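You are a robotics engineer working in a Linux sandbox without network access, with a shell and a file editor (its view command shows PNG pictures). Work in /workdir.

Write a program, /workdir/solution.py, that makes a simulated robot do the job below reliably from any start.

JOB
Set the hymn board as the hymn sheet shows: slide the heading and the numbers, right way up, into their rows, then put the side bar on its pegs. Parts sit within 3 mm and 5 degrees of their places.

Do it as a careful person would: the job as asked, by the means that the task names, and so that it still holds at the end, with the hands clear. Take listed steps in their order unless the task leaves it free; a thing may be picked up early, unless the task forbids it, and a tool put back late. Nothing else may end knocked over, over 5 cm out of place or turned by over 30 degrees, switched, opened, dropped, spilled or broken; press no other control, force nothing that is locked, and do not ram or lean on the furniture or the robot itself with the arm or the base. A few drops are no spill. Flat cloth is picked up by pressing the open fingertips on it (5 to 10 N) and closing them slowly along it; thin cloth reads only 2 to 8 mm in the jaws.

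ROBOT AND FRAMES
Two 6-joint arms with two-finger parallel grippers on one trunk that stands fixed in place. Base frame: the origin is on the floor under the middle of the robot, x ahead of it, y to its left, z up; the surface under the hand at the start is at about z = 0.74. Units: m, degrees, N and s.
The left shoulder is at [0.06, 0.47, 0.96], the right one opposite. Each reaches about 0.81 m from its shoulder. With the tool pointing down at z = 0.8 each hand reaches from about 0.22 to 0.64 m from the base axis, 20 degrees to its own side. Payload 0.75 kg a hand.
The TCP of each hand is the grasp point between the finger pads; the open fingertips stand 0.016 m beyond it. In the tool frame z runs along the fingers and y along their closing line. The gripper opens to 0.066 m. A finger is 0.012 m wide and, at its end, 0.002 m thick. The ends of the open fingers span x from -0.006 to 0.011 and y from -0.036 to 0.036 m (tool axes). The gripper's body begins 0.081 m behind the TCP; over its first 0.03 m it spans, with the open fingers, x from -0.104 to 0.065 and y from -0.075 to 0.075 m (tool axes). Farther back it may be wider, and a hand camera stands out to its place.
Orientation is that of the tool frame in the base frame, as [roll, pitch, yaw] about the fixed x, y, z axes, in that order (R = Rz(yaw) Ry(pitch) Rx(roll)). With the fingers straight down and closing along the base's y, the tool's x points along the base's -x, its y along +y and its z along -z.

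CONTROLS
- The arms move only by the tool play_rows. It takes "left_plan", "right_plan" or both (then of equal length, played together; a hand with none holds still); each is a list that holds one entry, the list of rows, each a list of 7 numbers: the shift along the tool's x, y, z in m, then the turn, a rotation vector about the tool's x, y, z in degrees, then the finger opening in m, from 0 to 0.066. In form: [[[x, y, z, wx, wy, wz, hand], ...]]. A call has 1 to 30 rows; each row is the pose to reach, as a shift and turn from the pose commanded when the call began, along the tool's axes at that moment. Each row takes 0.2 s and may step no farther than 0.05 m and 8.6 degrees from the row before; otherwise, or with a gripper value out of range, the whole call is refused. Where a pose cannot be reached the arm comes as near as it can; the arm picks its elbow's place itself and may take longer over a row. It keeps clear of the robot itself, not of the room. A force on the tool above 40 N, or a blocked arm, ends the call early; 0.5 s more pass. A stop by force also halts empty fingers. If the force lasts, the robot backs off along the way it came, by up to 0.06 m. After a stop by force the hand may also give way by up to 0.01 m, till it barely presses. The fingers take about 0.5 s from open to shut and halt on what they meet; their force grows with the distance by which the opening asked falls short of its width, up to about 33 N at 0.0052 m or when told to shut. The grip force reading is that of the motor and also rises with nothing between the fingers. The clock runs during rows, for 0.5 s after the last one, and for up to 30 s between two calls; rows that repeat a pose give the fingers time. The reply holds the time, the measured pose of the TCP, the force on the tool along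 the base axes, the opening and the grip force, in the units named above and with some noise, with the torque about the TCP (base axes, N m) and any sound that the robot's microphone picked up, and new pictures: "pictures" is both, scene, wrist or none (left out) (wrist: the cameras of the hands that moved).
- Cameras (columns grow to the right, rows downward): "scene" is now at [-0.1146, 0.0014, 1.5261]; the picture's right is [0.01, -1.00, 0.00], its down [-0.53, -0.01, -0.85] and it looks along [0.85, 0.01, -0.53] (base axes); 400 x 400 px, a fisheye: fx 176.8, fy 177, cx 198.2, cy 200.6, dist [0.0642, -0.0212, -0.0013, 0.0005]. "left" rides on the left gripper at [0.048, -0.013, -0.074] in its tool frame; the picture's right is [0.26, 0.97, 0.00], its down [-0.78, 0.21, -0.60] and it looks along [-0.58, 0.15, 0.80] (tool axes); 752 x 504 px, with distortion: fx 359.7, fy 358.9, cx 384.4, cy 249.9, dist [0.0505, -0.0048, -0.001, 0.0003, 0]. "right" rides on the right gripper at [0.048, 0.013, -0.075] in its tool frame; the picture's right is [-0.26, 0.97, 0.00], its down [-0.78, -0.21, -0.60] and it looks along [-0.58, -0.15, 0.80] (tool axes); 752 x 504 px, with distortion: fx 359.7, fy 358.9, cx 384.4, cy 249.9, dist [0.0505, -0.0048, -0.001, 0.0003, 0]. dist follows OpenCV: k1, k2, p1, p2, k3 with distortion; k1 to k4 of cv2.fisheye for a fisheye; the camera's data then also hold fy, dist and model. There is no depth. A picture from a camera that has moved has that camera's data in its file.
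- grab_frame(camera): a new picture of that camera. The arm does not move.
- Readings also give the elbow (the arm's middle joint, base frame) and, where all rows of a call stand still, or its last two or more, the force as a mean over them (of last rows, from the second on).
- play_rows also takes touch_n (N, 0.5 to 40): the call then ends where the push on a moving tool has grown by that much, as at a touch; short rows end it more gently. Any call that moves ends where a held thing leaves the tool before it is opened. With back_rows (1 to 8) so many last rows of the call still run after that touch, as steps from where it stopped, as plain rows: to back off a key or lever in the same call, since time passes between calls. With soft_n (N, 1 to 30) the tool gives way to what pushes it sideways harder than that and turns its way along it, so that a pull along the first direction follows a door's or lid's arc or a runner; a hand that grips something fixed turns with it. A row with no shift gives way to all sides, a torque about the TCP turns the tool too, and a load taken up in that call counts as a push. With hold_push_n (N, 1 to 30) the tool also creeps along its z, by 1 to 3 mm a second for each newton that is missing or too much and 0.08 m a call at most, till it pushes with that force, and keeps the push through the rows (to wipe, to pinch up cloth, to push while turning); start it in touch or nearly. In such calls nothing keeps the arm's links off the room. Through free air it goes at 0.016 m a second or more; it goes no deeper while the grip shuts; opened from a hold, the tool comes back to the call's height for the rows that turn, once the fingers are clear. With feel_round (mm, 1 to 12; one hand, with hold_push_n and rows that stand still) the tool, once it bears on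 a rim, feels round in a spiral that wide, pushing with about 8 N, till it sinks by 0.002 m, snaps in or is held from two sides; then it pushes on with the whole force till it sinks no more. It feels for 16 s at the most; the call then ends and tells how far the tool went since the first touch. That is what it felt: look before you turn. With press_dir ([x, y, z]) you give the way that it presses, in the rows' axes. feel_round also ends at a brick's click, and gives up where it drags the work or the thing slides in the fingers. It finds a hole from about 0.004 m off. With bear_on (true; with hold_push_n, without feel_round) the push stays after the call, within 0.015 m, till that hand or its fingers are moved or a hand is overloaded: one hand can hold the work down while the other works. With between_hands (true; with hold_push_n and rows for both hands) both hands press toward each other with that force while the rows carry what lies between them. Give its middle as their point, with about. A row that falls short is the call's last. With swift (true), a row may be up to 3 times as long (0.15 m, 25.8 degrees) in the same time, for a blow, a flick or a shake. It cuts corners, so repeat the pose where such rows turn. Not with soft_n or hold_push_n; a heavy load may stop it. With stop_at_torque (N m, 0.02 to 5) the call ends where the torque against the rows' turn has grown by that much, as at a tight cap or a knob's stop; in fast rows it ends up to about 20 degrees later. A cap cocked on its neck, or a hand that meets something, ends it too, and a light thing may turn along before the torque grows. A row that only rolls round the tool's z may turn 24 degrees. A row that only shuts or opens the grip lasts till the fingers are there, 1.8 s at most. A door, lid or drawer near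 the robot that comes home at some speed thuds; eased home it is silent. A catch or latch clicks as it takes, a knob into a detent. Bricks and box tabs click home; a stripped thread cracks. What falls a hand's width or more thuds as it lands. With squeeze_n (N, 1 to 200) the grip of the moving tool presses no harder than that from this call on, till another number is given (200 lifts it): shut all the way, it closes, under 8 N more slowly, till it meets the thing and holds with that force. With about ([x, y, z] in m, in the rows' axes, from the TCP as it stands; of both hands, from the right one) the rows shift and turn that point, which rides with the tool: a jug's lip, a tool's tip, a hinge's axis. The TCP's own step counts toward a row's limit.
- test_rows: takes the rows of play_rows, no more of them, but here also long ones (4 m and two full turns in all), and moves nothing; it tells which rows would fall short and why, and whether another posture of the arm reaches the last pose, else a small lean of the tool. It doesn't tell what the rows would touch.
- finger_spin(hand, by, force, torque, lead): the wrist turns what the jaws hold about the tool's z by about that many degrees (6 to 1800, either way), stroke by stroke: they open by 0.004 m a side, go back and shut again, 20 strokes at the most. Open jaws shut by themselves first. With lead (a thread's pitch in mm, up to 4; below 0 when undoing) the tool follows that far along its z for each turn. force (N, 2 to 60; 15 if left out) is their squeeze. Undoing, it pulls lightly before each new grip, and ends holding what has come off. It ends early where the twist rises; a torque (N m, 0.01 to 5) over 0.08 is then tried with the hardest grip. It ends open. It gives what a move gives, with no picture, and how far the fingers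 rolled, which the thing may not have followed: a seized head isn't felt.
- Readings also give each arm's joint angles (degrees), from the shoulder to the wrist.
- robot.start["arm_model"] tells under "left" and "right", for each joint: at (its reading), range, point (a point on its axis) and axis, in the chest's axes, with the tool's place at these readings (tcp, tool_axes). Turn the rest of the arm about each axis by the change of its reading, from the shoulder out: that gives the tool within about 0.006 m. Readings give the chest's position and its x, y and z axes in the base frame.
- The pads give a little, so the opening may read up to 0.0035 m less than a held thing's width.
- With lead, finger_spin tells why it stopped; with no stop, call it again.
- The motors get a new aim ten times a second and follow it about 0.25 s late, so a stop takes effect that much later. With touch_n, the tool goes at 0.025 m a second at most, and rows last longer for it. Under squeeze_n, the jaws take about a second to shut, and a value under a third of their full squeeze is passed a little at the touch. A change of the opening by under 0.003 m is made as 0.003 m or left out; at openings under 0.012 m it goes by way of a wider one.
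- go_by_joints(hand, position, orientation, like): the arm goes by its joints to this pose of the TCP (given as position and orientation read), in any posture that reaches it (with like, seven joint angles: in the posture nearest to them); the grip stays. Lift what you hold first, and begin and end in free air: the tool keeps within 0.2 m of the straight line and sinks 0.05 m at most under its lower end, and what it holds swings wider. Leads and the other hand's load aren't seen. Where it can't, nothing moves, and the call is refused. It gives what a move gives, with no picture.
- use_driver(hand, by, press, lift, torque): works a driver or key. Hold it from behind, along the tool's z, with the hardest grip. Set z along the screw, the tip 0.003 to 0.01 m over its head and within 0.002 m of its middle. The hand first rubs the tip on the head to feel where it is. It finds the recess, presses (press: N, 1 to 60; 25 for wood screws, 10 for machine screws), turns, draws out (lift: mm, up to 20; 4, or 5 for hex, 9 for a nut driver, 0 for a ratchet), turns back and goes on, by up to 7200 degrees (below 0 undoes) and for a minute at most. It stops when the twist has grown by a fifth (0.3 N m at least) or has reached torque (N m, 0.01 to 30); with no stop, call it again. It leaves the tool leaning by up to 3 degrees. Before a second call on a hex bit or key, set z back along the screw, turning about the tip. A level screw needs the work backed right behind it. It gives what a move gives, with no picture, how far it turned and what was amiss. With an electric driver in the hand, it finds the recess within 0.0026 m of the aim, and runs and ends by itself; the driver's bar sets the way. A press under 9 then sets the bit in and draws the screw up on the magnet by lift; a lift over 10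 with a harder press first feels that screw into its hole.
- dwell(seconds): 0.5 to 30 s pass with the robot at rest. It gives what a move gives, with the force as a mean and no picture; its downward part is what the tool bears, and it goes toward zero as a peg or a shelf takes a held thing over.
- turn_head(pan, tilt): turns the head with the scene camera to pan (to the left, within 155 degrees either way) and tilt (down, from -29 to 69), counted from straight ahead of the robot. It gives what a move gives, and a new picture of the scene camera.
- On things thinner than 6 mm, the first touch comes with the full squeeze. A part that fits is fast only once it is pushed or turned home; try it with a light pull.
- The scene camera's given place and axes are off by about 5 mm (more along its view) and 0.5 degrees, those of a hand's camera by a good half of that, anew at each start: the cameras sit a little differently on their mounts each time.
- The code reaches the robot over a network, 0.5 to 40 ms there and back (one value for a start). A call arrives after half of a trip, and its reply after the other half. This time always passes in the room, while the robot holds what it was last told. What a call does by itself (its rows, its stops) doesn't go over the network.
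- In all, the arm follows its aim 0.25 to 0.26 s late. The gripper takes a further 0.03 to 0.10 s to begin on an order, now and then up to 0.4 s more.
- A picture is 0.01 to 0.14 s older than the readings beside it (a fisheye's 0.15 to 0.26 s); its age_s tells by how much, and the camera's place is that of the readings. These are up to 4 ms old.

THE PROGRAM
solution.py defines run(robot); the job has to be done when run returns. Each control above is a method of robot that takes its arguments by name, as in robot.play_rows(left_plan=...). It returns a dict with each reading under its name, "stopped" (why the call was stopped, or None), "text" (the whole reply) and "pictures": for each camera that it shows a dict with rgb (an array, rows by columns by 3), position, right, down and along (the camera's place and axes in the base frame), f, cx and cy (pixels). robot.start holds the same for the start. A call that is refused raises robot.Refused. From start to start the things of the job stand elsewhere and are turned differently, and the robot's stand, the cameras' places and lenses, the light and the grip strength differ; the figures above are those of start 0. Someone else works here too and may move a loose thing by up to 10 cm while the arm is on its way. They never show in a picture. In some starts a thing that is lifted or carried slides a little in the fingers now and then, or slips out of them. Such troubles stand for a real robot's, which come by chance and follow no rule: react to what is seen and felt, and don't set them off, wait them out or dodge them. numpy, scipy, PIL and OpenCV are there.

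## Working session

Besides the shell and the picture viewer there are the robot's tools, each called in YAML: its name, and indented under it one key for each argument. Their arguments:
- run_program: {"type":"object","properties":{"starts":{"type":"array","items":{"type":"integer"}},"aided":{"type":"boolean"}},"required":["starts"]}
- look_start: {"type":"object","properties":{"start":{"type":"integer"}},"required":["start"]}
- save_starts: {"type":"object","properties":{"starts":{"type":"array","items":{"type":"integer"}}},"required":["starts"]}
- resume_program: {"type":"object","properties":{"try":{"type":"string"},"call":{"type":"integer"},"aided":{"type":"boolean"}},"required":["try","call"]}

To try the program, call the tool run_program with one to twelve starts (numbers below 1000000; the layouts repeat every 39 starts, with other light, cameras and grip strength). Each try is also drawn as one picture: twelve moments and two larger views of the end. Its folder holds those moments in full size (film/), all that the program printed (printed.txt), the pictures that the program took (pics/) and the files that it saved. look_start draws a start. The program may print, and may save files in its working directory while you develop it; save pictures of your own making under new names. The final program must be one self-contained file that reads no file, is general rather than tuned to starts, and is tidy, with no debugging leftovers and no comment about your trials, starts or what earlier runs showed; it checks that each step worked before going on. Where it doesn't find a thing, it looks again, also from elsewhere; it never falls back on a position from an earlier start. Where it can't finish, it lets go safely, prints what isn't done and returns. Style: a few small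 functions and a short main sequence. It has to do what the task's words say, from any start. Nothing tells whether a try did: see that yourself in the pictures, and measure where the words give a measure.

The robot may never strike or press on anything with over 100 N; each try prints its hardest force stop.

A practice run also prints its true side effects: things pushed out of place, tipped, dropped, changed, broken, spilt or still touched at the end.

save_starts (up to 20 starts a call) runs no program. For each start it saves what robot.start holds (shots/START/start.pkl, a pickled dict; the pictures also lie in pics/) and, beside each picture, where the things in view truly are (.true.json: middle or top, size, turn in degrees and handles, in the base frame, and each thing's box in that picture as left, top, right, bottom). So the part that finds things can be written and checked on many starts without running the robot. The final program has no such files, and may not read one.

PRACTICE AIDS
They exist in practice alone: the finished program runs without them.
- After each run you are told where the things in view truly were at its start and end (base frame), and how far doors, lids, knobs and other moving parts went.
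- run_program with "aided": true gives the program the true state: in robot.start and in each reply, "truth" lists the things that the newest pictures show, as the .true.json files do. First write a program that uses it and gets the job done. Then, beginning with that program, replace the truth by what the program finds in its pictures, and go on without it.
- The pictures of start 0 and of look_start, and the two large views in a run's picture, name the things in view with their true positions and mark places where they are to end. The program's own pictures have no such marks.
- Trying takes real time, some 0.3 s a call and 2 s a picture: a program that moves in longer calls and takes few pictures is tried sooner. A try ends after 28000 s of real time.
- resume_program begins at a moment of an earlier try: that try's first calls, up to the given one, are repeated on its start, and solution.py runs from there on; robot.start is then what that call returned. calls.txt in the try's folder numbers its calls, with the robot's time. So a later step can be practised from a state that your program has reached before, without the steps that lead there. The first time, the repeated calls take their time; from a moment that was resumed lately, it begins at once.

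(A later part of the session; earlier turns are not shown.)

```bash
cd /workdir && cat src/g_steps.py src/h_main.py
```

```text
# ---------------------------------------------------------------- steps

def on_board(scene, part):
    return inv(scene.board) @ part.pose


def over_board(scene, part):
    return np.all(np.abs(on_board(scene, part)[:2, 3]) < (EDGE + 15, 180))


def right_edge(scene, card):
    return on_board(scene, card)[0, 3] + card.shape.size[0] / 2


def observe(scene, arm, part=None, need_board=True):
    """Measures the part, and the board if the hand is over it, in one picture."""
    shot, loose = arm.look(), part and arm.asked > 0
    remember(scene, part)
    if np.all(np.abs(apply(inv(scene.board), arm.pose[:3, 3])[:2]) < (190, 210)):
        fit = fit_round(shot, scene.model, scene.board, CLOSE, 10, 0.65, [(part.shape, part.pose)] if part else [])
        note("  board", fit.share, fit.count, fit.pose, untwist(inv(scene.board) @ fit.pose))
        if fit.share > 0.45 and fit.count > (25 if need_board else 60):
            if loose:
                part.pose = fit.pose @ on_board(scene, part)
            scene.board = fit.pose
        elif need_board:
            raise Trouble("the board is not where it was")
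    if part:
        fit, outline = part.fit(shot, part.pose, NEAR, 10, [(scene.model, raised(scene.board, -2))])
        note("  part", outline.share, fit.share, fit.count, inv(scene.board) @ fit.pose, untwist(inv(part.pose) @ fit.pose), untwist(inv(fit.pose) @ outline.pose))
        if part.face is not None: note("  face", read_face(shot, fit.pose) @ part.face)
        if fit.share < 0.55 or (loose and not part.shows_at(shot, fit.pose)):
            raise Trouble("a part is not where it was")
        part.pose = fit.pose
        if loose and part.shape is not BAR and outline.share > part.learnt and not over_board(scene, part):
            part.pose, part.learnt = outline.pose, outline.share
            part.learn(shot)


def check_hold(scene, arm, part, hold, need_board=False):
    """Measures how the part sits in the fingers now."""
    part.pose = arm.pose @ inv(hold)
    observe(scene, arm, part, need_board)
    return inv(part.pose) @ arm.pose


def take(scene, arm, part, grip):
    """Looks at the part from close by and closes the fingers on it; gives the tool's pose in the part's frame."""
    arm.asked = 66
    scene.go(arm, raised(part.pose @ grip.hold, 32))
    observe(scene, arm, part, need_board=False)
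    arm.grip(grip.width + 14)
    arm.move(raised(part.pose @ grip.hold, 1), speed=30)
    ok = arm.settle(raised(part.pose @ grip.hold, -0.3), (1.8, 1.8, 0.7), part.pose, tries=12)
    if not ok:
        arm.relax()
    note("  at", ok, inv(part.pose) @ arm.pose @ inv(grip.hold))
    arm.grip(0, squeeze_n={NUMBER: 8, HEADING: 20, BAR: 30}[part.shape])
    note("  shut", arm.opening, inv(part.pose) @ arm.pose @ inv(grip.hold))
    missed = abs(arm.opening - grip.width) > 4
    part.missed = grip.width if missed and part.shape is NUMBER else None
    if missed:
        raise Trouble("the fingers missed the part")
    return inv(part.pose) @ arm.pose


def let_go(arm):
    """Opens the fingers a little, lifts them clear and opens them fully."""
    if arm.asked == 0:
        arm.grip(min(arm.opening + 7, 66))
    arm.slide(raised(arm.pose, 32), speed=50)
    arm.grip(66)


def put(scene, arm, part, hold, way):
    """Brings the held part down its way; if it has not gone in, lifts it and aims anew, a little to one side."""
    points = [[0, y, 0] for y in (-PEG_SPAN, PEG_SPAN)] if part.shape is BAR else [[19 - part.shape.size[0] / 2, 0, 0]]
    look, aim, *strokes = way.poses
    aside = np.eye(4)

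    def hand(pose):
        return scene.board @ aside @ pose @ dipped(hold, way)

    def off(pose, now):
        return np.abs(apply(inv(scene.board) @ now, points) - apply(pose, points)).max(0)

    scene.go(arm, hand(look))
    for attempt in range(7):
        aside = shift(*apply(turn("z", 137.5 * attempt), [0, 0.85 * attempt ** 0.5, 0]))
        hold = check_hold(scene, arm, part, hold, need_board=True)
        if np.isinf(arm.strain(*map(hand, way.poses[1:]))):
            raise Trouble("the part has turned between the fingers")
        arm.slide(hand(raised(aim, 14)), hand(raised(aim, 1)), speed=25)
        ok = arm.settle(hand(aim), way.within, scene.board, apply(inv(dipped(hold, way)), points))
        note("  aim", ok, inv(scene.board @ aside @ aim) @ arm.pose @ inv(dipped(hold, way)))
        if np.all(off(aside @ aim, arm.pose @ inv(dipped(hold, way))) < 1.5 * np.array(way.within)):
            for pose in strokes:
                arm.slide(hand(pose), speed=12)
                note("  down", inv(scene.board @ pose) @ arm.pose @ inv(dipped(hold, way)), arm.force)
            hold = check_hold(scene, arm, part, dipped(hold, way))
            note("  miss", off(strokes[-1], part.pose))
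            if np.all(off(strokes[-1], part.pose) < way.arrived):
                let_go(arm)
                return observe(scene, arm, part, need_board=False)
            arm.slide(*(scene.board @ aside @ pose @ hold for pose in way.poses[-2:0:-1]), speed=25)
        arm.slide(scene.board @ raised(aim, 14) @ hold, hand(look), speed=40)
    raise Trouble("the part does not go in")


def carry(scene, part, way):
    """Takes the part one leg farther; if that fails while the hand still holds it, puts it back."""
    cost, arm, grip, leg = next_leg(scene, scene.board, part, way)
    note("carry", part.shape.size[0], cost, arm.name, tool_angles(grip.hold), grip.hold[:2, 3], leg.poses[-1])
    if np.isinf(cost):
        raise Trouble("no hand can bring the part to its place")
    hold, source = take(scene, arm, part, grip), arm.pose
    try:
        arm.move(raised(source, 35), speed=60)
        put(scene, arm, part, check_hold(scene, arm, part, hold), leg)
    except Trouble:
        if arm.asked == 0:
            arm.grip(0)
            part.pose = arm.pose @ inv(hold)
        if arm.asked == 0 and arm.opening > 30:
            arm.travel(raised(source, 25))
            arm.slide(source, speed=15)
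            part.pose = source @ inv(hold)
        raise


def push(scene, card, row, stop):
    """Pushes a card that lies between the rails to the left, at most until its right edge is at `stop`."""
    cost, arm, hand, opening, end = best_push(scene, scene.board, row, right_edge(scene, card), stop)
    note("push", cost, arm.name, tool_angles(hand), opening, end)
    if np.isinf(cost):
        raise Trouble("no hand can push this row")

    def fingers(x, z):
        return raised(scene.board @ pusher(x, row, opening) @ hand, z)

    scene.go(arm, fingers(right_edge(scene, card) + 4, 25))
    observe(scene, arm, card)
    start = right_edge(scene, card) + 4
    arm.grip(opening)
    arm.move(fingers(start, 6), speed=30)
    arm.settle(fingers(start, 6), (1.5, 2.5, 2.5), scene.board)
    arm.slide(fingers(start, -3.5), speed=15)
    note("  press", inv(fingers(start, 0) @ inv(hand)) @ arm.pose @ inv(hand), arm.force, arm.opening)
    arm.slide(fingers(end, -3.5), speed=30)
    note("  pushed", inv(fingers(end, 0) @ inv(hand)) @ arm.pose @ inv(hand), arm.force)
    edge = apply(inv(scene.board) @ arm.pose @ inv(hand), [opening / 2, 0, 0])[0]
    card.pose = scene.board @ shift(edge - card.shape.size[0] / 2, row, FLOOR)
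    let_go(arm)
    observe(scene, arm, card)


def shift_board(scene, goal):
    """Slides the board along the table, with two fingertips set behind a rail."""
    for _ in range(6):
        if abs((goal - scene.board)[:3, 3] @ scene.board[:3, 1]) < 12:
            return
        cost, arm, hook, end = best_hook(scene, goal)
        if np.isinf(cost):
            break
        note("shift", (goal - scene.board)[:3, 3], cost, arm.name, hook, end)
        scene.go(arm, raised(scene.board @ hook, 45))
        observe(scene, arm)
        arm.grip(56)
        arm.move(raised(scene.board @ hook, 14), speed=40)
        arm.slide(scene.board @ hook, speed=15)
        start = arm.pose
        arm.shove(end)
        scene.board = shift(*arm.pose[:2, 3] - start[:2, 3]) @ scene.board
        let_go(arm)
        scene.board = find_again(scene, scene.model, scene.board)
    if abs((goal - scene.board)[:3, 3] @ scene.board[:3, 1]) > 30:
        raise Trouble("the board does not slide")


def draw_near(scene, heading):
    """Draws the heading toward the robot, with both open fingertips set behind it."""
    def fingers(y, z):
        return levelled(heading.pose) @ shift(0, y, z) @ hand

    cost, arm, hand = best_stroke(scene, heading.pose @ shift(0, 35), heading.pose)
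    note("draw", cost, arm.name, tool_angles(hand), heading.pose)
    scene.go(arm, fingers(20, 30))
    observe(scene, arm, heading, need_board=False)
    arm.slide(fingers(36, 10), fingers(36, -3), fingers(-20, -3), speed=20)
    note("  drawn", inv(heading.pose) @ arm.pose @ inv(hand), arm.force)
    let_go(arm)
    heading.pose = find_card(scene, heading)


def free_hands(scene):
    for arm in scene.arms:
        if arm.asked < 66 or arm.pose[2, 3] < TABLE + 60:
            let_go(arm)


def find_anew(scene, part):
    """Frees the hands and finds the board and the part again; looks closely at a part that lies on the board."""
    free_hands(scene)
    if part.shape is BAR:
        part.pose = find_bar(scene, part.pose)
    scene.board = find_again(scene, scene.model, scene.board, cover=[(part.shape, part.pose)])
    if part.shape is not BAR:
        part.pose = find_card(scene, part)
    arm = over_board(scene, part) and scene.hover(part.pose[:3, 3], 160)
    if arm:
        observe(scene, arm, part, need_board=False)


def keep_trying(scene, part, step):
    """Repeats a step until it reports success."""
    lost = False
    for _ in range(18):
        try:
            if lost:
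                find_anew(scene, part)
            lost = False
            if step():
                return
        except Trouble as trouble:
            print("trying again:", trouble)
            note("trouble")
            lost = True
    raise Trouble(f"{'the side bar' if part.shape is BAR else 'a card'} could not be set")


def set_card(scene, card, row):
    """Lays a card between the rails of a row and pushes it in, behind those that are there."""
    total = card.shape.size[0] + np.ptp(scene.filled.get(row, [0]))

    def step():
        x, y, z, *_, yaw = untwist(shift(0, -row, -FLOOR) @ on_board(scene, card))
        edge = right_edge(scene, card)
        if abs(y) > 1.6 or abs(yaw) > 4 or not -4.5 < z < 2.2 or not HOME < x < EDGE + 6:
            if not over_board(scene, card):
                if card.shape is HEADING and too_far(scene, card):
                    return draw_near(scene, card)
                shift_board(scene, place_to_work(scene, card, row))
            carry(scene, card, way_in(card.shape, row))
        elif edge > max(52, HOME + total + 2.4):
            push(scene, card, row, max(43, HOME + total - 8))
        else:
            scene.filled[row] = (edge - total, edge)
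            scene.model = board_shape(scene.filled.items())
            note("SET", row, edge)
            return True

    keep_trying(scene, card, step)


def set_bar(scene):
    """Brings the board back to its first place and puts the side bar on its pegs."""
    bar = Part(BAR, find_bar(scene, None))

    def step():
        holes = [[0, y, 0] for y in (-PEG_SPAN, PEG_SPAN)]
        miss = apply(on_board(scene, bar), holes) - apply(BAR_SEAT, holes)
        if np.abs(miss[:, :2]).max() < 3 and -6 < miss[:, 2].mean() < 2:
            note("SET bar", on_board(scene, bar))
            return True
        if not over_board(scene, bar):
            shift_board(scene, scene.origin)
        carry(scene, bar, way_in(BAR, None))
        find_anew(scene, bar)

    keep_trying(scene, bar, step)


# ---------------------------------------------------------------- the job

def set_hymn_board(scene):
    meet_board(scene)
    heading, numbers = collect_cards(scene)
    digits = read_sheet(scene, numbers)
    for arm in scene.arms:
        arm.fence = arm.side * heading.pose[1, 3] + 112 if arm.side * (heading.pose - scene.board)[1, 3] > 0 else np.inf
    heading_waits = too_far(scene, heading) or crowded(scene, heading, numbers)
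    if not heading_waits:
        set_card(scene, heading, ROWS[0])
    for digit, row in zip(digits, np.repeat(ROWS[1:], 3)):
        card = min(filter(digit.alike, numbers), key=lambda card: next_leg(scene, scene.board, card, way_in(NUMBER, row))[0])
        numbers.remove(card)
        set_card(scene, card, row)
    if heading_waits:
        set_card(scene, heading, ROWS[0])
    set_bar(scene)


def run(robot):
    scene = Scene(robot)
    try:
        for arm in scene.arms:
            arm.sync()
        set_hymn_board(scene)
    except Trouble as trouble:
        print("The job is not done:", trouble)
    try:
        free_hands(scene)
        for arm in scene.arms:
            arm.travel(arm.park)
    except Trouble as trouble:
        print("The hands are not parked:", trouble)
```

```bash
cd /workdir && cat src/e_survey.py; cat dev.py; cat lg.sh; cat vl.py; cat build.sh
```

```text
# ---------------------------------------------------------------- survey

TOP_VIEWS = (0, 25), (20, 25), (-20, 25), (170, 0), (150, -15), (135, -30)
TEST_VIEWS = ((0, 20, 200), (40, 0, 180), (150, -20, 200), (80, -5, 170), (-20, 30, 160), (-80, 15, 200),
              (-25, 5, 230), (115, -25, 200), (185, -30, 190), (140, 0, 190), (-100, 30, 170))


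class Scene:
    """The arms, where the board is and was at first, and the cards that are set in it."""

    def __init__(self, robot):
        self.robot, self.arms = robot, [Arm(robot, "left"), Arm(robot, "right")]
        self.arms[0].other, self.arms[1].other = self.arms[::-1]
        self.board = self.origin = None
        self.filled, self.model = {}, BOARD

    def go(self, arm, pose):
        """Brings one hand to a pose, with the other one out of the way."""
        arm.other.travel(arm.other.park)
        arm.travel(pose)

    def suggestions(self, shape, swing):
        """Places within reach where the head's camera seems to show the shape, as the head looks about."""
        for pan in (0, 25, -25):
            for arm in self.arms:
                arm.travel(arm.park)
            self.robot.turn_head(pan=pan, tilt=50)
            self.robot.dwell(seconds=0.5)
            picture = self.robot.grab_frame(camera="scene")["pictures"]["scene"]
            places = likely_places(Shot(picture, camera_pose(picture)), shape, shift(480, 0, TABLE), 680, swing,
                                   lambda pose: not 240 < pose[0, 3] < 740)
            yield from places[:3]

    def hover(self, point, distance, views=TOP_VIEWS):
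        """Brings a hand's camera to look at a point, and gives that arm, if any can do so."""
        for (heading, lean), arm in itertools.product(views, sorted(self.arms, key=lambda arm: -arm.side * point[1])):
            pose = view_pose(arm, point, heading * arm.side, lean, distance)
            if np.isfinite(arm.strain(pose)):
                arm.asked = 66
                self.go(arm, pose)
                return arm

    def view(self, point, distance=280, views=TOP_VIEWS):
        arm = self.hover(point, distance, views)
        return arm and arm.look()

    def views_round(self, *points):
        """Pictures of these points of the table, then of places ever farther round them."""
        for radius, count in ((0, 1), (90, 4), (190, 8)):
            for k, point in itertools.product(range(count), points):
                near = apply(shift(*point[:2], TABLE + FLOOR) @ turn("z", 360 * k / count), [radius, 0, 0])
                shot = self.view(near) if near[0] > 230 else None
                if shot:
                    yield shot, near


def view_pose(arm, point, heading, lean, distance):
    """The tool pose from which the camera has `point` in the clear part of its picture."""
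    hand = hand_pose(heading, lean)
    return shift(*point - apply(hand @ arm.stated_mount, distance * unit(np.array([0, -0.2, 1])))) @ hand


def best_fit(shot, shape, guess, spread, swing, wrong=lambda pose: False):
    """The best fit at the likely places round a guess, or a row farther, if any has enough of an outline."""
    def best_of(poses):
        fits = [fit for fit in (Fit(shot, shape, pose, ROUGH, 20) for pose in poses) if fit.count > 100]
        return max((fit for fit in fits if not wrong(fit.pose)), key=lambda fit: fit.share * fit.count, default=None)

    guesses = [guess] + likely_places(shot, shape, guess, spread, swing, wrong)[:4]
    if shape is BAR:
        guesses += [pose @ turn("y", roll) for pose in bar_guesses(shot, guess[:3, 3]) for roll in (0, -15, 15)]
    best = best_of(guesses)
    return best_of(best.pose @ shift(0, y) for y in (0, -PITCH, PITCH)) if best and spread > PITCH else best


def solve_errors(arm, sightings, board):
    """Joint errors and camera mount that put the board in one level place in all pictures."""
    doubt = np.r_[0.5, 0.5, 0.5, 1.5, 1.5, 1.5, 0.3, 0.3, 0.3, 0.2, 0.2, 0.2, 100, 100, 0.5, 30]

    def misfit(x):
        place = board @ twist([*x[12:15], 0, 0, x[15]])
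        misses = [root @ untwist(inv(forward(arm.side, q + x[:6]) @ arm.mount @ twist(x[6:12]) @ seen) @ place)
                  for q, seen, root in sightings]
        return np.r_[np.ravel(misses), x / doubt]

    best = least_squares(misfit, np.r_[arm.error, np.zeros(10)], loss="soft_l1", x_scale=np.minimum(doubt, 2))
    note("solve", best.x, np.abs(best.fun).max())
    return best.x[:6], arm.mount @ twist(best.x[6:12]), levelled(board @ twist([*best.x[12:15], 0, 0, best.x[15]]), TABLE)


def calibrate(scene, arm, board):
    """Learns a hand's camera mount from its fingertips, and its joint errors from views of the board."""
    sightings, tips_seen, aim = [], 0.0, board[:3, 3] + [-90, 50 * arm.side, RAIL_TOP]
    for heading, lean, distance in TEST_VIEWS:
        pose = view_pose(arm, aim, heading * arm.side, lean, distance)
        if len(sightings) == 6 or np.isinf(arm.strain(pose)):
            continue
        scene.go(arm, pose)
        shot = arm.look()
        tips = Fit(Shot(shot.lens, arm.stated_mount), fingertips(arm.opening), np.eye(4), (4, 3, 4, 0.25, 0.25, 0.25), 25)
        if tips.share > tips_seen:
            tips_seen, arm.mount = tips.share, inv(tips.pose) @ arm.stated_mount
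        shot.pose = arm.pose @ arm.mount
        fit = best_fit(shot, BOARD, board, 30 if sightings else 90, 9)
        note("calib", arm.name, heading, lean, "tips", tips.share, untwist(tips.pose), "board", *([fit.share, fit.count, fit.pose] if fit else []))
        if fit and fit.share > 0.55:
            spread = np.linalg.inv(fit.weight + 1e-6 * np.eye(6)) + np.diag([0.3, 0.3, 0.3, 0.08, 0.08, 0.08]) ** 2
            sightings.append((arm.q, inv(shot.pose) @ fit.pose, np.linalg.cholesky(np.linalg.inv(spread)).T))
            arm.error, mount, board = solve_errors(arm, sightings, levelled(fit.pose, TABLE))
    if len(sightings) < 3:
        raise Trouble(f"the {arm.name} hand does not see the board")
    arm.mount = mount
    return board


def meet_board(scene):
    """Finds the board, calibrates both arms on it and makes them agree on where it is."""
    for guess in scene.suggestions(BOARD, 180):
        try:
            left, right = scene.arms
            scene.board = scene.origin = calibrate(scene, left, guess)
            right.base = scene.board @ inv(calibrate(scene, right, scene.board))
            note("board", scene.board, right.base)
            if np.linalg.norm(apply(right.base, scene.board[:3, 3]) - scene.board[:3, 3]) < 40:
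                return
            right.base = np.eye(4)
        except Trouble as trouble:
            print(trouble)
    raise Trouble("the board was not found")


def collect_cards(scene):
    """Looks to both sides of the board until it has seen a heading and enough numbers."""
    cards = []
    for shot, near in scene.views_round(*(scene.board[:3, 3] + [0, 240 * side, 0] for side in (1, -1))):
        for card in spot_cards(shot, near, HEADING) + spot_cards(shot, near, NUMBER):
            if all(np.linalg.norm(card.pose[:2, 3] - other.pose[:2, 3]) > 25 for other in cards):
                cards.append(card)
                note("card", card.shape.size[0], card.pose)
        headings, numbers = ([card for card in cards if card.shape is shape] for shape in (HEADING, NUMBER))
        if headings and len(numbers) >= 3 * (len(ROWS) - 1):
            return headings[0], numbers
    raise Trouble("some of the cards were not found")


def read_sheet(scene, numbers):
    """Reads the sheet behind the board; gives a sample card for each of its digits, in reading order."""
    for aside, distance in ((-110, 300), (-170, 300), (-50, 300), (-110, 380), (30, 340), (-240, 340)):
        plane = shift(*scene.board[:2, 3] + [255, aside], TABLE + 110) @ turn("z", -90) @ turn("x", 70)
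        shot = scene.view(plane[:3, 3], distance, ((180, -45), (165, -45), (150, -45), (180, -35), (150, -35)))
        tiles = read_tiles(shot, plane) if shot else []
        note("tiles", len(tiles))
        if tiles:
            likeness = np.array(tiles) @ np.array([card.face for card in numbers]).T
            slots, chosen = linear_sum_assignment(-likeness)
            note("likeness", likeness[slots, chosen], chosen, likeness.max(1) - likeness[slots, chosen])
            if likeness[slots, chosen].min() > 0.9:
                return [numbers[k] for k in chosen]
    raise Trouble("the hymn sheet could not be read")


def find_again(scene, shape, last, wrong=lambda pose: False, cover=()):
    """Finds the board or the bar: near where it was seen last, else wherever the head's camera suggests."""
    bar = shape is BAR
    guesses = itertools.chain([] if last is None else [levelled(last, np.clip(last[2, 3], TABLE, TABLE + FLOOR * bar))], scene.suggestions(shape, 90 if bar else 180))
    for guess in itertools.filterfalse(wrong, guesses):
        for shot in filter(None, (scene.view(guess[:3, 3] + [0, 0, RAIL_TOP], distance) for distance in (280, 340))):
            shot.cover += cover
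            fit = best_fit(shot, shape, guess, 110, 45 if bar else 15, wrong)
            note("find", guess, *([fit.share, fit.count, fit.pose] if fit else []))
            if fit and fit.share > (0.65 if bar else 0.5):
                return fit.pose
    raise Trouble(f"the {'side bar' if bar else 'board'} was not found")


def find_bar(scene, last):
    """The side bar, which is not to be mistaken for the bar that is fixed to the board."""
    fixed = scene.board @ shift(-BAR_SEAT[0, 3], BAR_SEAT[1, 3])
    pose = find_again(scene, BAR, last, lambda pose: np.all(np.abs(inv(fixed) @ pose)[:2, 3] < (25, 160)))
    return pose @ turn("z", 0 if pose[:3, 0] @ scene.board[:3, 0] > 0 else 180)


def find_card(scene, card):
    """A loose card like this one, as near as may be to where that was seen last."""
    def is_set(pose):
        x, y, z = (inv(scene.board) @ pose)[:3, 3]
        return z < LIP_TOP and any(abs(y - row) < 6 and HOME < x < span[1] - 10 for row, span in scene.filled.items())

    for shot, near in scene.views_round(card.pose[:3, 3]):
        fits = [card.fit(shot, guess, LOOSE, 0)[0] for guess in card_guesses(shot, near, card.shape)]
        note("twins", *(x for fit in fits if fit.share > 0.5 for x in (fit.share, fit.pose)))
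        twins = [fit.pose for fit in fits if fit.share > 0.65 and not is_set(fit.pose) and card.shows_at(shot, fit.pose)]
        if twins:
            return min(twins, key=lambda pose: np.linalg.norm(pose[:2, 3] - card.pose[:2, 3]))
    raise Trouble("a card was not found again")


import pickle, os
np.set_printoptions(suppress=True, linewidth=220, precision=2)
LOG = []
SPY = []
NOTES = open('notes.txt', 'w')
_print = print


def print(*items, file=None):
    _print(*items, file=NOTES, flush=True)
    if file is None:
        _print(SPY[0].n if SPY else '', *items)


def flat(p):
    return np.r_[p[:3, 3], Rotation.from_matrix(p[:3, :3]).as_euler('xyz', degrees=True)]


def note(*items):
    def show(x):
        if isinstance(x, np.ndarray):
            return str((flat(x) if x.shape == (4, 4) else x).round(2 if x.shape != (4, 4) else 1)).replace('  ', ' ').replace('  ', ' ')
        return f'{x:.2f}' if isinstance(x, float) else str(x)
    print(f'{SPY[0].n if SPY else ""}/{sum(l["kind"] == "look" for l in LOG) - 1}', *map(show, items), file=NOTES)


class Spy:
    def __init__(self, robot):
        self.r, self.start, self.Refused, self.n = robot, robot.start, robot.Refused, 0
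        SPY[:] = [self]
        if 'left' not in robot.start.get('pictures', {}) or 'right' not in robot.start['pictures']:
            self.start = dict(robot.dwell(seconds=0.5))
            self.start['pictures'] = {h: robot.grab_frame(camera=h)['pictures'][h] for h in ('left', 'right')}

    def __getattr__(self, name):
        def call(**k):
            r = getattr(self.r, name)(**k)
            self.n += 1
            LOG.append(dict(kind='call', n=self.n, name=name, args=k, r={a: b for a, b in r.items() if a != 'pictures'}))
            if k.get('camera') == 'scene':
                LOG.append(dict(kind='look', tag='scene', h='scene', n=self.n, pic=r['pictures']['scene']))
            return r
        return call


_look = Arm.look
def look(self, tag=''):
    import sys
    s = _look(self)
    LOG.append(dict(kind='look', tag=tag or sys._getframe(1).f_code.co_name, h=self.name, q=self.q, pose=s.pose, tool=self.pose, opening=self.opening, n=self.robot.n, pic=s.lens))
    return s
Arm.look = look


def dump():
    for l in LOG:
        if l['kind'] == 'look' and 'rgb' in l['pic']:
            l['pic'] = dict(l['pic']); l['pic']['jpg'] = cv2.imencode('.jpg', l['pic'].pop('rgb'), [cv2.IMWRITE_JPEG_QUALITY, 95, cv2.IMWRITE_JPEG_SAMPLING_FACTOR, cv2.IMWRITE_JPEG_SAMPLING_FACTOR_444])[1]
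    pickle.dump(LOG, open('log.pkl', 'wb'))


def trace(*items):
    LOG.append(dict(kind='trace', items=items))


def remember(scene, part):
    LOG[-1].update(board=scene.board, filled=dict(scene.filled), part=part and dict(width=part.shape.size[0], pose=part.pose, face=part.face, marks=part.printing.marks.astype(np.float32)))


_run = run
def run(robot):
    try:
        _run(Spy(robot))
    finally:
        dump()
#!/bin/bash
# lg.sh RUN_START [regex] [from] [to]
f=$(ls -d runs/0*${1%_*}_start${1#*_})/notes.txt; [ -f $f ] || f=${f%notes.txt}printed.txt
grep -v -E "calib|solve| card |face " $f | grep -E "${2:-.}" | awk -v a=${3:-0} -v b=${4:-99999} '{n=$1+0; if(n>0)c=n; if(c>=a&&c<=b)print}' | sed -e 's/  */ /g; s/\[ /[/g; s/ \]/]/g; s/\. / /g; s/\.\]/]/g' | cut -c1-${W:-125}
import cv2,numpy as np,sys
from mont import mont
from rl import *
L,P=load(sys.argv[1])
if len(sys.argv)==2: print([(i,l['tag'],l['n']) for i,l in enumerate(P)]); sys.exit()
idx=[int(a) for a in sys.argv[2].split(',')]; sc=float(sys.argv[3]) if len(sys.argv)>3 else .6; cols=int(sys.argv[4]) if len(sys.argv)>4 else 3
ims=[]
for i in idx:
    im=cv2.resize((255*(pic(P[i])['rgb'][:,:,::-1]/255.)**.8).astype(np.uint8),(int(752*sc),int(504*sc)),interpolation=cv2.INTER_AREA)
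    cv2.putText(im,f"{i} {P[i]['tag']} {P[i]['h'][0]}",(5,18),0,.6,(0,255,0),2); ims.append(im)
cv2.imwrite('v/a.png',mont(ims,cols))
#!/bin/bash
# usage: build.sh [extra files]
cd /workdir; cat src/[a-z]_*.py "$@" > solution.py; cat src/[a-z]_*.py > lib.py; python3 -c "import ast;ast.parse(open('solution.py').read())"
```

```bash
cd /workdir && cat src/b_shapes.py src/c_see.py
```

```text
# ---------------------------------------------------------------- shapes

TABLE, FLOOR, RAIL_TOP, LIP_TOP, BOARD_TOP = 740.0, 12.0, 15.0, 18.0, 27.0
PITCH, HOME, LIP_END, EDGE = 61.0, -59.0, 58.0, 108.0
RAILS = -173.7 + PITCH * np.arange(6)
ROWS = (RAILS[:-1] + PITCH / 2)[::-1]
BAR_SEAT = shift(83.5, RAILS.mean(), FLOOR)
PEG_SPAN, GOLD_LINE = 1.5 * PITCH, -17.3
TIP_Z, TIP_X = 16.2, (-1.8, 8.2)

BACKGROUND, PALE, BROWN, BLACK, GOLD, FINGER = range(6)
COLOURS = np.array([[165, 148, 115], [195, 135, 70], [85, 48, 36], [35, 35, 38], [205, 170, 70], [12, 12, 12]], float)
FACES = np.array([[0, 1, 3, 2], [4, 6, 7, 5], [0, 4, 5, 1], [2, 3, 7, 6], [0, 2, 6, 4], [1, 5, 7, 3]])


def block(x, y, z, top_x=None, top_y=None):
    """The eight corners of a box, whose top may span other ranges than its foot."""
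    xs, ys = (x, top_x or x), (y, top_y or y)
    return np.array([[xs[k][i], ys[k][j], z[k]] for i, j, k in itertools.product((0, 1), repeat=3)], float)


class Shape:
    """Convex blocks of known colours, with points along their edges and round marks on their faces."""

    def __init__(self, blocks, step, marks=(), above=-np.inf):
        self.tones = np.array([tone for tone, _ in blocks])
        self.corners = np.array([corners for _, corners in blocks])
        self.size = np.ptp(self.corners.reshape(-1, 3), axis=0)
        faces = self.corners[:, FACES]
        normals = unit(np.cross(faces[:, :, 2] - faces[:, :, 0], faces[:, :, 3] - faces[:, :, 1]))
        outward = faces.mean(2) - self.corners.mean(1)[:, None]
        self.normals = normals * np.sign((outward * normals).sum(-1))[..., None]
        self.offsets = (self.normals * faces.mean(2)).sum(-1)
        rows = []
        for number, corners in enumerate(self.corners):
            for a, b in itertools.combinations(range(8), 2):
                sides = [self.normals[number, f] for f in range(6) if a in FACES[f] and b in FACES[f]]
                count = round(np.linalg.norm(corners[b] - corners[a]) / step) if len(sides) == 2 else 0
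                rows += [np.r_[corners[a] + (corners[b] - corners[a]) * (k + 0.5) / count,
                               unit(corners[b] - corners[a]), sides[0], sides[1], number] for k in range(count)]
        rows = np.array([row for row in rows if row[2] > above]).reshape(-1, 13)
        self.points, self.tangents, self.side_a, self.side_b = np.split(rows[:, :12], 4, axis=1)
        self.owner = rows[:, 12].astype(int)
        self.marks = np.array(marks, float).reshape(-1, 11)

    def cast(self, eye, rays):
        """For each ray: how far along it the first block lies (in ray lengths), and which that is."""
        slope = np.einsum("bfk,rk->rbf", self.normals, rays)
        depth = (self.offsets - self.normals @ eye) / np.where(np.abs(slope) < 1e-9, 1e-9, slope)
        enter, leave = np.where(slope < 0, depth, -1e9).max(2), np.where(slope >= 0, depth, 1e9).min(2)
        enter = np.where((enter < leave) & (leave > 0), enter, np.inf)
        return enter.min(1), enter.argmin(1)

    def top_view(self, step):
        """Its colours from above, with a margin of table: columns along its x, rows along its y."""
        points, eye = grid(np.abs(self.corners).max((0, 1))[:2] + 10, step), np.array([0, 0, 1e4])
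        depth, number = self.cast(eye, points.reshape(-1, 3) - eye)
        colours = COLOURS[np.where(np.isinf(depth), BACKGROUND, self.tones[number])]
        return colours.reshape(points.shape).astype(np.float32)


def mark(outline, z, inside, outside, step):
    """Edge points of a flat mark, given counter-clockwise: place, tangent, outward normal, colours."""
    rows = []
    for a, b in zip(np.array(outline, float), np.roll(outline, -1, axis=0)):
        count, (dx, dy) = max(1, round(np.linalg.norm(b - a) / step)), unit(b - a)
        rows += [[*(a + (b - a) * (k + 0.5) / count), z, dx, dy, 0, dy, -dx, 0, inside, outside] for k in range(count)]
    return rows


def board_shape(filled=()):
    """The board with the cards that are set in it: for each row its y and the range of x that they fill."""
    low, high = RAILS[0] - 4, RAILS[-1] + 4
    gable = block((-EDGE, EDGE), (high, 177.5), (0, FLOOR))
    gable[[2, 3, 6, 7], 0] *= 0.001
    blocks = [(PALE, block((-EDGE, EDGE), (low, high), (0, FLOOR))), (PALE, gable),
              (BROWN, block((-EDGE, HOME), (low, high), (FLOOR, BOARD_TOP - 0.5)))]
    for y in RAILS:
        blocks += [(BROWN, block((HOME, EDGE - 0.5), (y - 3.9, y + 3.9), (FLOOR, FLOOR + 1.8))),
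                   (BROWN, block((HOME, EDGE - 0.5), (y - 3.9, y + 3.9), (FLOOR + 1.8, RAIL_TOP), top_y=(y - 2.7, y + 2.7))),
                   (BROWN, block((HOME, LIP_END), (max(y - 7, low), min(y + 7, high)), (RAIL_TOP + 0.5, LIP_TOP)))]
    blocks += [(BLACK, block(span, (y - 26.5, y + 26.5), (FLOOR, RAIL_TOP))) for y, span in filled]
    return Shape(blocks, 3.0)


def card_shape(width):
    gold = [(x * width / 4, GOLD_LINE + y * 1.4) for x, y in ((-1, -1), (1, -1), (1, 1), (-1, 1))]
    return Shape([(BLACK, block((-width / 2, width / 2), (-26, 26), (0, 3)))], 1.5, mark(gold, 3, GOLD, BLACK, 1.0))


def bar_shape():
    blocks = [(BROWN, block((-24.5, 24.5), (-156.5, 156.5), (3.5, 15)))]
    blocks += [(BROWN, block((-24.5, 24.5), (y - 25, y + 25), (0, 3.5))) for y in ROWS - BAR_SEAT[1, 3]]
    ring = 3.5 * np.array([[np.cos(a), np.sin(a)] for a in np.linspace(0, 2 * np.pi, 16, endpoint=False)])
    return Shape(blocks, 2.0, [row for y in (-PEG_SPAN, PEG_SPAN) for row in mark(ring + [0, y], 15, FINGER, BROWN, 1.5)])


def finger_pair(opening, spans):
    """The blocks of both fingers; each span is given for the finger on the tool's +y side."""
    blocks = [block(*span) + [0, opening / 2, 0] for span in spans]
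    return [(FINGER, corners * [1, side, 1]) for corners in blocks for side in (1, -1)]


def fingertips(opening):
    return Shape(finger_pair(opening, [((-12.1, 14.3), (2.9, 14.8), (-13.8, TIP_Z), TIP_X, (0.2, 1.95))]), 1.0, above=-13)


def finger_cover(opening):
    """Blocks that hold the whole fingers, to tell what they hide from the hand's camera."""
    return Shape(finger_pair(opening, [((-31, 25), (3, 38), (-62, TIP_Z + 1), (-2.6, 9), (-0.5, 2.6)),
                                       ((-31, 29), (3, 50), (-70, -30), (-20, 24), (3, 42))]), 500.0)


BOARD, NUMBER, HEADING, BAR = board_shape(), card_shape(38), card_shape(114), bar_shape()


# ---------------------------------------------------------------- pictures

# How far a guess may be off: along its x, y, z and about them.
LOOSE, ROUGH, NEAR, CLOSE = (15, 15, 15, 6, 6, 5), (10, 10, 8, 3, 3, 3), (4, 4, 3, 3, 3, 3), (3, 3, 1.5, 0.5, 0.5, 1)


def camera_pose(picture):
    pose = shift(*np.array(picture["position"]) * 1000)
    axes = np.array([picture["right"], picture["down"], picture["along"]]).T
    pose[:3, :3] = Rotation.from_matrix(axes).as_matrix()
    return pose


class Shot:
    """A picture, the pose of its camera and the things that are known to stand in its view."""

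    def __init__(self, picture, pose, cover=()):
        self.lens, self.pose, self.cover = picture, pose, list(cover)
        self.image = cv2.GaussianBlur(picture["rgb"].astype(np.float32), (0, 0), 0.6)

    def project(self, points):
        local, lens = apply(inv(self.pose), points), self.lens
        x, y = np.moveaxis(local[..., :2] / np.maximum(local[..., 2:], 1e-3), -1, 0)
        square = x * x + y * y
        if lens["model"] == "fisheye":
            angle = np.arctan(np.sqrt(square))
            scale = angle * np.polyval([*lens["dist"][::-1], 1], angle ** 2) / np.sqrt(square + 1e-12)
            x, y = x * scale, y * scale
        else:
            k1, k2, p1, p2, k3 = lens["dist"]
            square = np.minimum(square, 3.0)
            scale = np.polyval([k3, k2, k1, 1], square)
            x, y = (x * scale + 2 * p1 * x * y + p2 * (square + 2 * x * x),
                    y * scale + 2 * p2 * x * y + p1 * (square + 2 * y * y))
        return np.stack([lens["f"] * x + lens["cx"], lens["fy"] * y + lens["cy"]], -1)

    def in_view(self, points, cover=()):
        """Which points lie in the picture with nothing known in front of them."""
        pixels = self.project(points)
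        seen = ((pixels > 4) & (pixels < np.array(self.image.shape[1::-1]) - 5)).all(-1)
        for shape, pose in self.cover + list(cover):
            eye = apply(inv(pose), self.pose[:3, 3])
            seen[seen] = shape.cast(eye, apply(inv(pose), points[seen]) - eye)[0] > 1
        return seen

    def sample(self, pixels):
        pixels = pixels.astype(np.float32)
        return cv2.remap(self.image, pixels[..., 0], pixels[..., 1], cv2.INTER_LINEAR)

    def flat_view(self, plane, half, step):
        """The picture on the xy plane of a pose: columns along its x, rows along its y."""
        return self.sample(self.project(apply(plane, grid(half, step))))


def visible_edges(shot, shape, pose, cover):
    """The shape's edge points that should show: place, normal in the picture, colour contrast (zero if unknown)."""
    eye = apply(inv(pose), shot.pose[:3, 3])
    rays = shape.points - eye
    rim = np.flatnonzero(((shape.side_a * rays).sum(1) < 0) != ((shape.side_b * rays).sum(1) < 0))
    rim = rim[shot.in_view(apply(pose, shape.points[rim]))]
    outward = unit(np.cross(shape.tangents[rim], rays[rim]))
    outward *= np.sign((outward * (shape.side_a + shape.side_b)[rim]).sum(1))[:, None]
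    pixel = outward * np.linalg.norm(rays[rim], axis=1, keepdims=True) / shot.lens["f"]
    hits = [shape.cast(eye, rays[rim] + pixel * across) for across in (-2, -0.2, 0.2, 2)]
    tones = [np.where(np.isinf(depth), BACKGROUND, shape.tones[number]) for depth, number in hits]
    clear = (hits[1][1] == shape.owner[rim]) & (tones[0] == tones[1]) & (tones[1] != tones[2]) & (tones[2] == tones[3])
    rows = np.c_[shape.points[rim], shape.tangents[rim], outward, tones[1], tones[2]][clear]
    rows = np.r_[rows, shape.marks]
    for across in (-0.8, 0.8):
        rows = rows[shot.in_view(apply(pose, rows[:, :3] + across * rows[:, 6:9]), cover)]
    here, ahead, outside = (shot.project(apply(pose, rows[:, :3] + 0.1 * by)) for by in (0, rows[:, 3:6], rows[:, 6:9]))
    normals = unit(ahead - here)[:, ::-1] * [1, -1]
    normals *= np.sign((normals * (outside - here)).sum(1))[:, None]
    inner, outer = rows[:, 9:].astype(int).T
    known = (inner != BROWN) | (outer != BACKGROUND)
    return rows[:, :3], normals, unit(COLOURS[outer] - COLOURS[inner]) * known[:, None]


def seek_edges(shot, pixels, normals, contrast, reach):
    """How far along each normal the picture shows an edge of that contrast, and whether it shows one."""
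    steps = np.arange(-reach - 1, reach + 1.1, 0.5)
    lines = pixels[:, None] + steps[:, None] * normals[:, None]
    colours = sum(shot.sample(lines + along * normals[:, None, ::-1] * [1, -1]) for along in (-1.5, 0, 1.5)) / 3
    change, steps = (colours[:, 3:] - colours[:, :-3]) / 1.5, steps[:-3] + 0.75
    rise = np.where(contrast.any(1)[:, None], (change * contrast[:, None]).sum(-1), np.linalg.norm(change, axis=-1))
    best = np.clip((rise * np.exp(-0.5 * (steps / reach) ** 2)).argmax(1), 1, len(steps) - 2)
    before, peak, after = (rise[np.arange(len(rise)), best + k] for k in (-1, 0, 1))
    found = (peak >= np.maximum(before, after)) & (peak > 4)
    return steps[best] + 0.25 * (before - after) / np.minimum(before - 2 * peak + after, -1e-6), found


class Fit:
    """A shape laid onto the edges of a picture, starting from a guess that is good to about `doubt`.

    pose: where it lies. share: the part of its visible edges that the picture bears out.
    weight: the information matrix of the pose, for a twist in the shape's own frame.
    """

    def __init__(self, shot, shape, guess, doubt, reach, cover=(), offset=(0, 0, 0)):
        self.pose, self.share, self.count, self.weight = guess @ shift(*offset), 0.0, 0, np.zeros((6, 6))
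        prior = np.diag(1.0 / np.square(doubt))
        for reach in np.r_[np.geomspace(reach, 2.5, 2 + round(reach / 5)), 2.5]:
            points, normals, contrast = visible_edges(shot, shape, self.pose, cover)
            if len(points) < 20:
                self.share, self.count = 0.0, 0
                return

            def across(pose):
                return (shot.project(apply(pose, points)) * normals).sum(1)

            gap, found = seek_edges(shot, shot.project(apply(self.pose, points)), normals, contrast, reach)
            edges = across(self.pose) + gap
            slopes = np.stack([across(self.pose @ twist(0.01 * e)) - across(self.pose) for e in np.eye(6)], 1) / 0.01
            for scale in (reach / 2, reach / 3, reach / 4, reach / 5):
                miss = edges - across(self.pose)
                trust = found / (1 + (miss / scale) ** 2) ** 1.5 / (scale ** 2 * 4)
                self.weight = slopes.T @ (slopes * trust[:, None])
                pull = slopes.T @ (trust * miss) - prior @ untwist(inv(guess) @ self.pose)
                self.pose = self.pose @ twist(np.linalg.solve(self.weight + prior, pull))
            good = found & (np.abs(edges - across(self.pose)) < 1.0)
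            self.share, self.count = good.mean(), good.sum()


def fit_round(shot, shape, guess, doubt, spread, enough, cover=()):
    """The best of the fits that start ever farther from the guess, until one has `enough` for its share."""
    fits = []
    for offset in sorted(grid((spread, spread), 5.0).reshape(-1, 3), key=np.linalg.norm):
        fits.append(Fit(shot, shape, guess, doubt, 14, cover, offset))
        if fits[-1].share > enough:
            break
    return max(fits, key=lambda fit: fit.count * fit.share)


def likely_places(shot, shape, guess, spread, swing, wrong, step=3.0):
    """Level poses within `spread` and `swing` of the guess, those first that look most like the shape."""
    model, plane = cv2.GaussianBlur(shape.top_view(step), (0, 0), 1.0), raised(guess, RAIL_TOP)
    half = [spread + np.hypot(*model.shape[:2]) * step / 2] * 2
    view, points = shot.flat_view(plane, half, step), apply(plane, grid(half, step))
    seen = shot.in_view(points.reshape(-1, 3)).reshape(view.shape[:2])
    view[~seen] = view[seen].mean(0) if seen.any() else 0
    view, places = cv2.GaussianBlur(view, (0, 0), 0.8), []
    for angle in np.arange(-swing, swing + 1, 3.0):
        turned = cv2.warpAffine(view, cv2.getRotationMatrix2D([len(view) // 2] * 2, angle, 1), view.shape[:2])
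        score = cv2.matchTemplate(turned, model, cv2.TM_CCOEFF_NORMED)
        offsets = grid((np.array(score.shape[::-1]) // 2) * step, step)
        score[np.linalg.norm(offsets, axis=-1) > spread] = -1
        peaks = (score == cv2.dilate(score, np.ones((9, 9)))) & (score > 0.15)
        places += [(value, guess @ turn("z", angle) @ shift(*at)) for value, at in zip(score[peaks], offsets[peaks])]
    distinct = []
    for _, pose in sorted((place for place in places if not wrong(place[1])), key=lambda place: -place[0])[:60]:
        if all(np.linalg.norm(untwist(inv(other) @ pose)) > 15 for other in distinct):
            distinct.append(pose)
    return distinct


def gold_lines(shot, plane, half, step=0.7):
    """The thin gold lines on a dark ground in a plane: a frame along each, and its length."""
    view, points = shot.flat_view(plane, half, step), grid(half, step)[..., :2]
    disc = cv2.getStructuringElement(cv2.MORPH_ELLIPSE, (11, 11))
    red, green, blue = np.moveaxis(view, -1, 0)
    yellow = cv2.morphologyEx(np.minimum(red, green) - blue, cv2.MORPH_TOPHAT, disc)
    gold = ((yellow > np.maximum(0.5 * cv2.dilate(yellow, disc), 0.22 * green + 4)) & (green > 0.68 * red)
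            & (cv2.morphologyEx(green.copy(), cv2.MORPH_OPEN, disc) < 0.7 * green))
    _, labels, boxes, _ = cv2.connectedComponentsWithStats(gold.astype(np.uint8))
    lines = []
    for number in np.flatnonzero(boxes[1:, 4] > 12) + 1:
        blob = points[labels == number]
        spread, axes = np.linalg.eigh(np.cov(blob.T))
        width, length = np.sqrt(12 * np.abs(spread))
        if 6 < length < 75 and width < min(5.5, length / 2.5):
            angle = np.degrees(np.arctan(axes[1, 1] / (axes[0, 1] + 1e-9)))
            lines.append((plane @ shift(*blob.mean(0)) @ turn("z", angle), length))
    return lines


def read_face(shot, pose):
    """The white digit on a card as a unit vector, set to a standard place, size and slant."""
    white = shot.flat_view(pose @ shift(0, 4, 3), (16, 19), 0.5).min(-1)
    white = white - np.percentile(white, 25)
    brightest = np.maximum(cv2.dilate(white, np.ones((9, 9))), 0.5 * np.percentile(white, 98))
    _, labels, boxes, _ = cv2.connectedComponentsWithStats((white > 0.5 * brightest).astype(np.uint8))
    ink = (labels == np.argmax(np.r_[0, boxes[1:, 4]])).astype(np.float32)
    where = np.argwhere(ink)
    slant = np.linalg.cholesky(np.cov(where.T, bias=True) + np.eye(2))
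    rows, columns = np.moveaxis(grid((2.4, 2.4), 0.1)[..., 1::-1] @ slant.T + where.mean(0), -1, 0).astype(np.float32)
    face = cv2.GaussianBlur(cv2.remap(ink, columns, rows, cv2.INTER_LINEAR), (0, 0), 1.5).ravel()
    return unit(face - face.mean())


class Part:
    """A card or the side bar and where it was seen last. A card is also known by what is printed on it."""

    def __init__(self, shape, pose, shot=None):
        self.shape, self.pose, self.printing, self.learnt, self.missed = shape, pose, shape, 0.8, None
        self.face = read_face(shot, pose) if shape is NUMBER else None
        if shot:
            self.learn(shot)

    def alike(self, other):
        return self.face @ other.face > 0.9

    def shows_at(self, shot, pose):
        return self.face is None or self.face @ read_face(shot, pose) > 0.86

    def learn(self, shot):
        """Notes the edges of the print, which show alike on any ground, unlike the card's dark outline."""
        face, half = self.pose @ shift(z=3), self.shape.size[:2] / 2 - 3
        green = cv2.GaussianBlur(shot.flat_view(face, half, 0.25)[..., 1], (0, 0), 1.0)
        slope = np.stack(np.gradient(green)[::-1] + (0 * green,), -1)
        slope *= 1000 / np.linalg.norm(slope, axis=-1).max()
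        edge = cv2.Canny(*(slope[..., k].astype(np.int16) for k in (0, 1)), 250, 350, L2gradient=True) > 0
        points, darker = grid(half, 0.25)[edge][::3] + [0, 0, 3], -unit(slope[edge][::3])
        marks = np.c_[points, np.cross([0, 0, 1], darker), darker, np.tile([GOLD, BLACK], (len(points), 1))]
        self.printing = Shape([(BLACK, self.shape.corners[0])], np.inf, marks[shot.in_view(apply(self.pose, points))])

    def fit(self, shot, guess, doubt, spread, cover=()):
        """The fits of the print and of the outline; the part may be nearer or farther than it seems at first."""
        first = fit_round(shot, self.printing, guess, doubt, spread, 0.85, cover)
        outline = Fit(shot, self.shape, first.pose if first.share > 0.5 else guess, doubt, 12, cover)
        ray = unit(outline.pose[:3, 3] - shot.pose[:3, 3])
        fits = [Fit(shot, self.printing, shift(*depth * ray) @ outline.pose, doubt, 7, cover) for depth in (0, -5, 5, 10)]
        return max([first] + fits, key=lambda fit: fit.count), outline


def card_guesses(shot, near, shape):
    """Poses for cards of this shape on the gold lines round a point of the table."""
    return [line @ turn("z", angle) @ shift(0, -GOLD_LINE, -3)
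            for line, length in gold_lines(shot, shift(*near[:2], TABLE + RAIL_TOP), (280, 280))
            if 0.7 < length / (shape.size[0] / 2) < 1.3 for angle in (0, 180)]


def bar_guesses(shot, near):
    """Poses for the side bar on pairs of dark spots in brown wood that lie about as far apart as its holes."""
    plane, eye = shift(*near[:2], TABLE + RAIL_TOP), shot.pose[:3, 3]
    view = shot.flat_view(plane, (260, 260), 1.0)
    around = cv2.morphologyEx(view, cv2.MORPH_CLOSE, cv2.getStructuringElement(cv2.MORPH_ELLIPSE, (15, 15)))
    dark = (view[..., 0] < 0.55 * around[..., 0]) & (around[..., 0] > 1.25 * around[..., 1])
    _, _, boxes, middles = cv2.connectedComponentsWithStats(dark.astype(np.uint8))
    spots = [apply(plane, [*middle - 260, 0]) for box, middle in zip(boxes, middles) if box[4] > 15 and max(box[2:4]) < 14]
    pairs = [(a, b, 2 * PEG_SPAN / np.linalg.norm(b - a)) for a, b in itertools.combinations(spots, 2)]
    return [shift(*eye + scale * ((a + b) / 2 - eye)) @ turn("z", np.degrees(np.arctan2(*(b - a)[1::-1])) - 90)
            @ shift(z=-BAR.size[2]) for a, b, scale in pairs if 0.82 < scale < 1.06]


def spot_cards(shot, near, shape):
    """The cards of this shape that lie free and in full view."""
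    fits = [Fit(shot, shape, guess, LOOSE, 8) for guess in card_guesses(shot, near, shape)]
    face = grid(shape.size[:2] / 2 - 4, 2).reshape(-1, 3) + [0, 0, 3]
    return [Part(shape, fit.pose, shot) for fit in fits
            if fit.share > 0.7 and shot.in_view(apply(fit.pose, face)).mean() > (0.97 if shape is NUMBER else 0.8)]


def read_tiles(shot, plane):
    """The digits in the sheet's picture of the board, in reading order; none unless all of them show."""
    lines = [(inv(plane) @ line, length) for line, length in gold_lines(shot, plane, (300, 140))]
    lines = [(line, length) for line, length in lines if abs(yaw_of(line)) < 25]
    usual = np.median([length for _, length in lines] or [0])
    spots = np.array([line[:3, 3] for line, length in lines if 0.65 < length / usual < 1.5])
    if len(spots) != 3 * (len(ROWS) - 1):
        return []
    slope = np.tan(np.radians(np.median([yaw_of(line) for line, _ in lines])))
    rows = spots[np.argsort(slope * spots[:, 0] - spots[:, 1])].reshape(-1, 3, 3)
    rows = np.array([row[np.argsort(row[:, 0])] for row in rows])
    tiles = np.tile(np.eye(4), (len(spots), 1, 1))
    for column, vectors in ((0, np.gradient(rows, axis=1) / 39), (1, np.gradient(rows, axis=0) / -PITCH), (3, rows)):
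        tiles[:, :3, column] = vectors.reshape(-1, 3)
    return [read_face(shot, plane @ tile @ shift(0, -GOLD_LINE, -3)) for tile in tiles]
```

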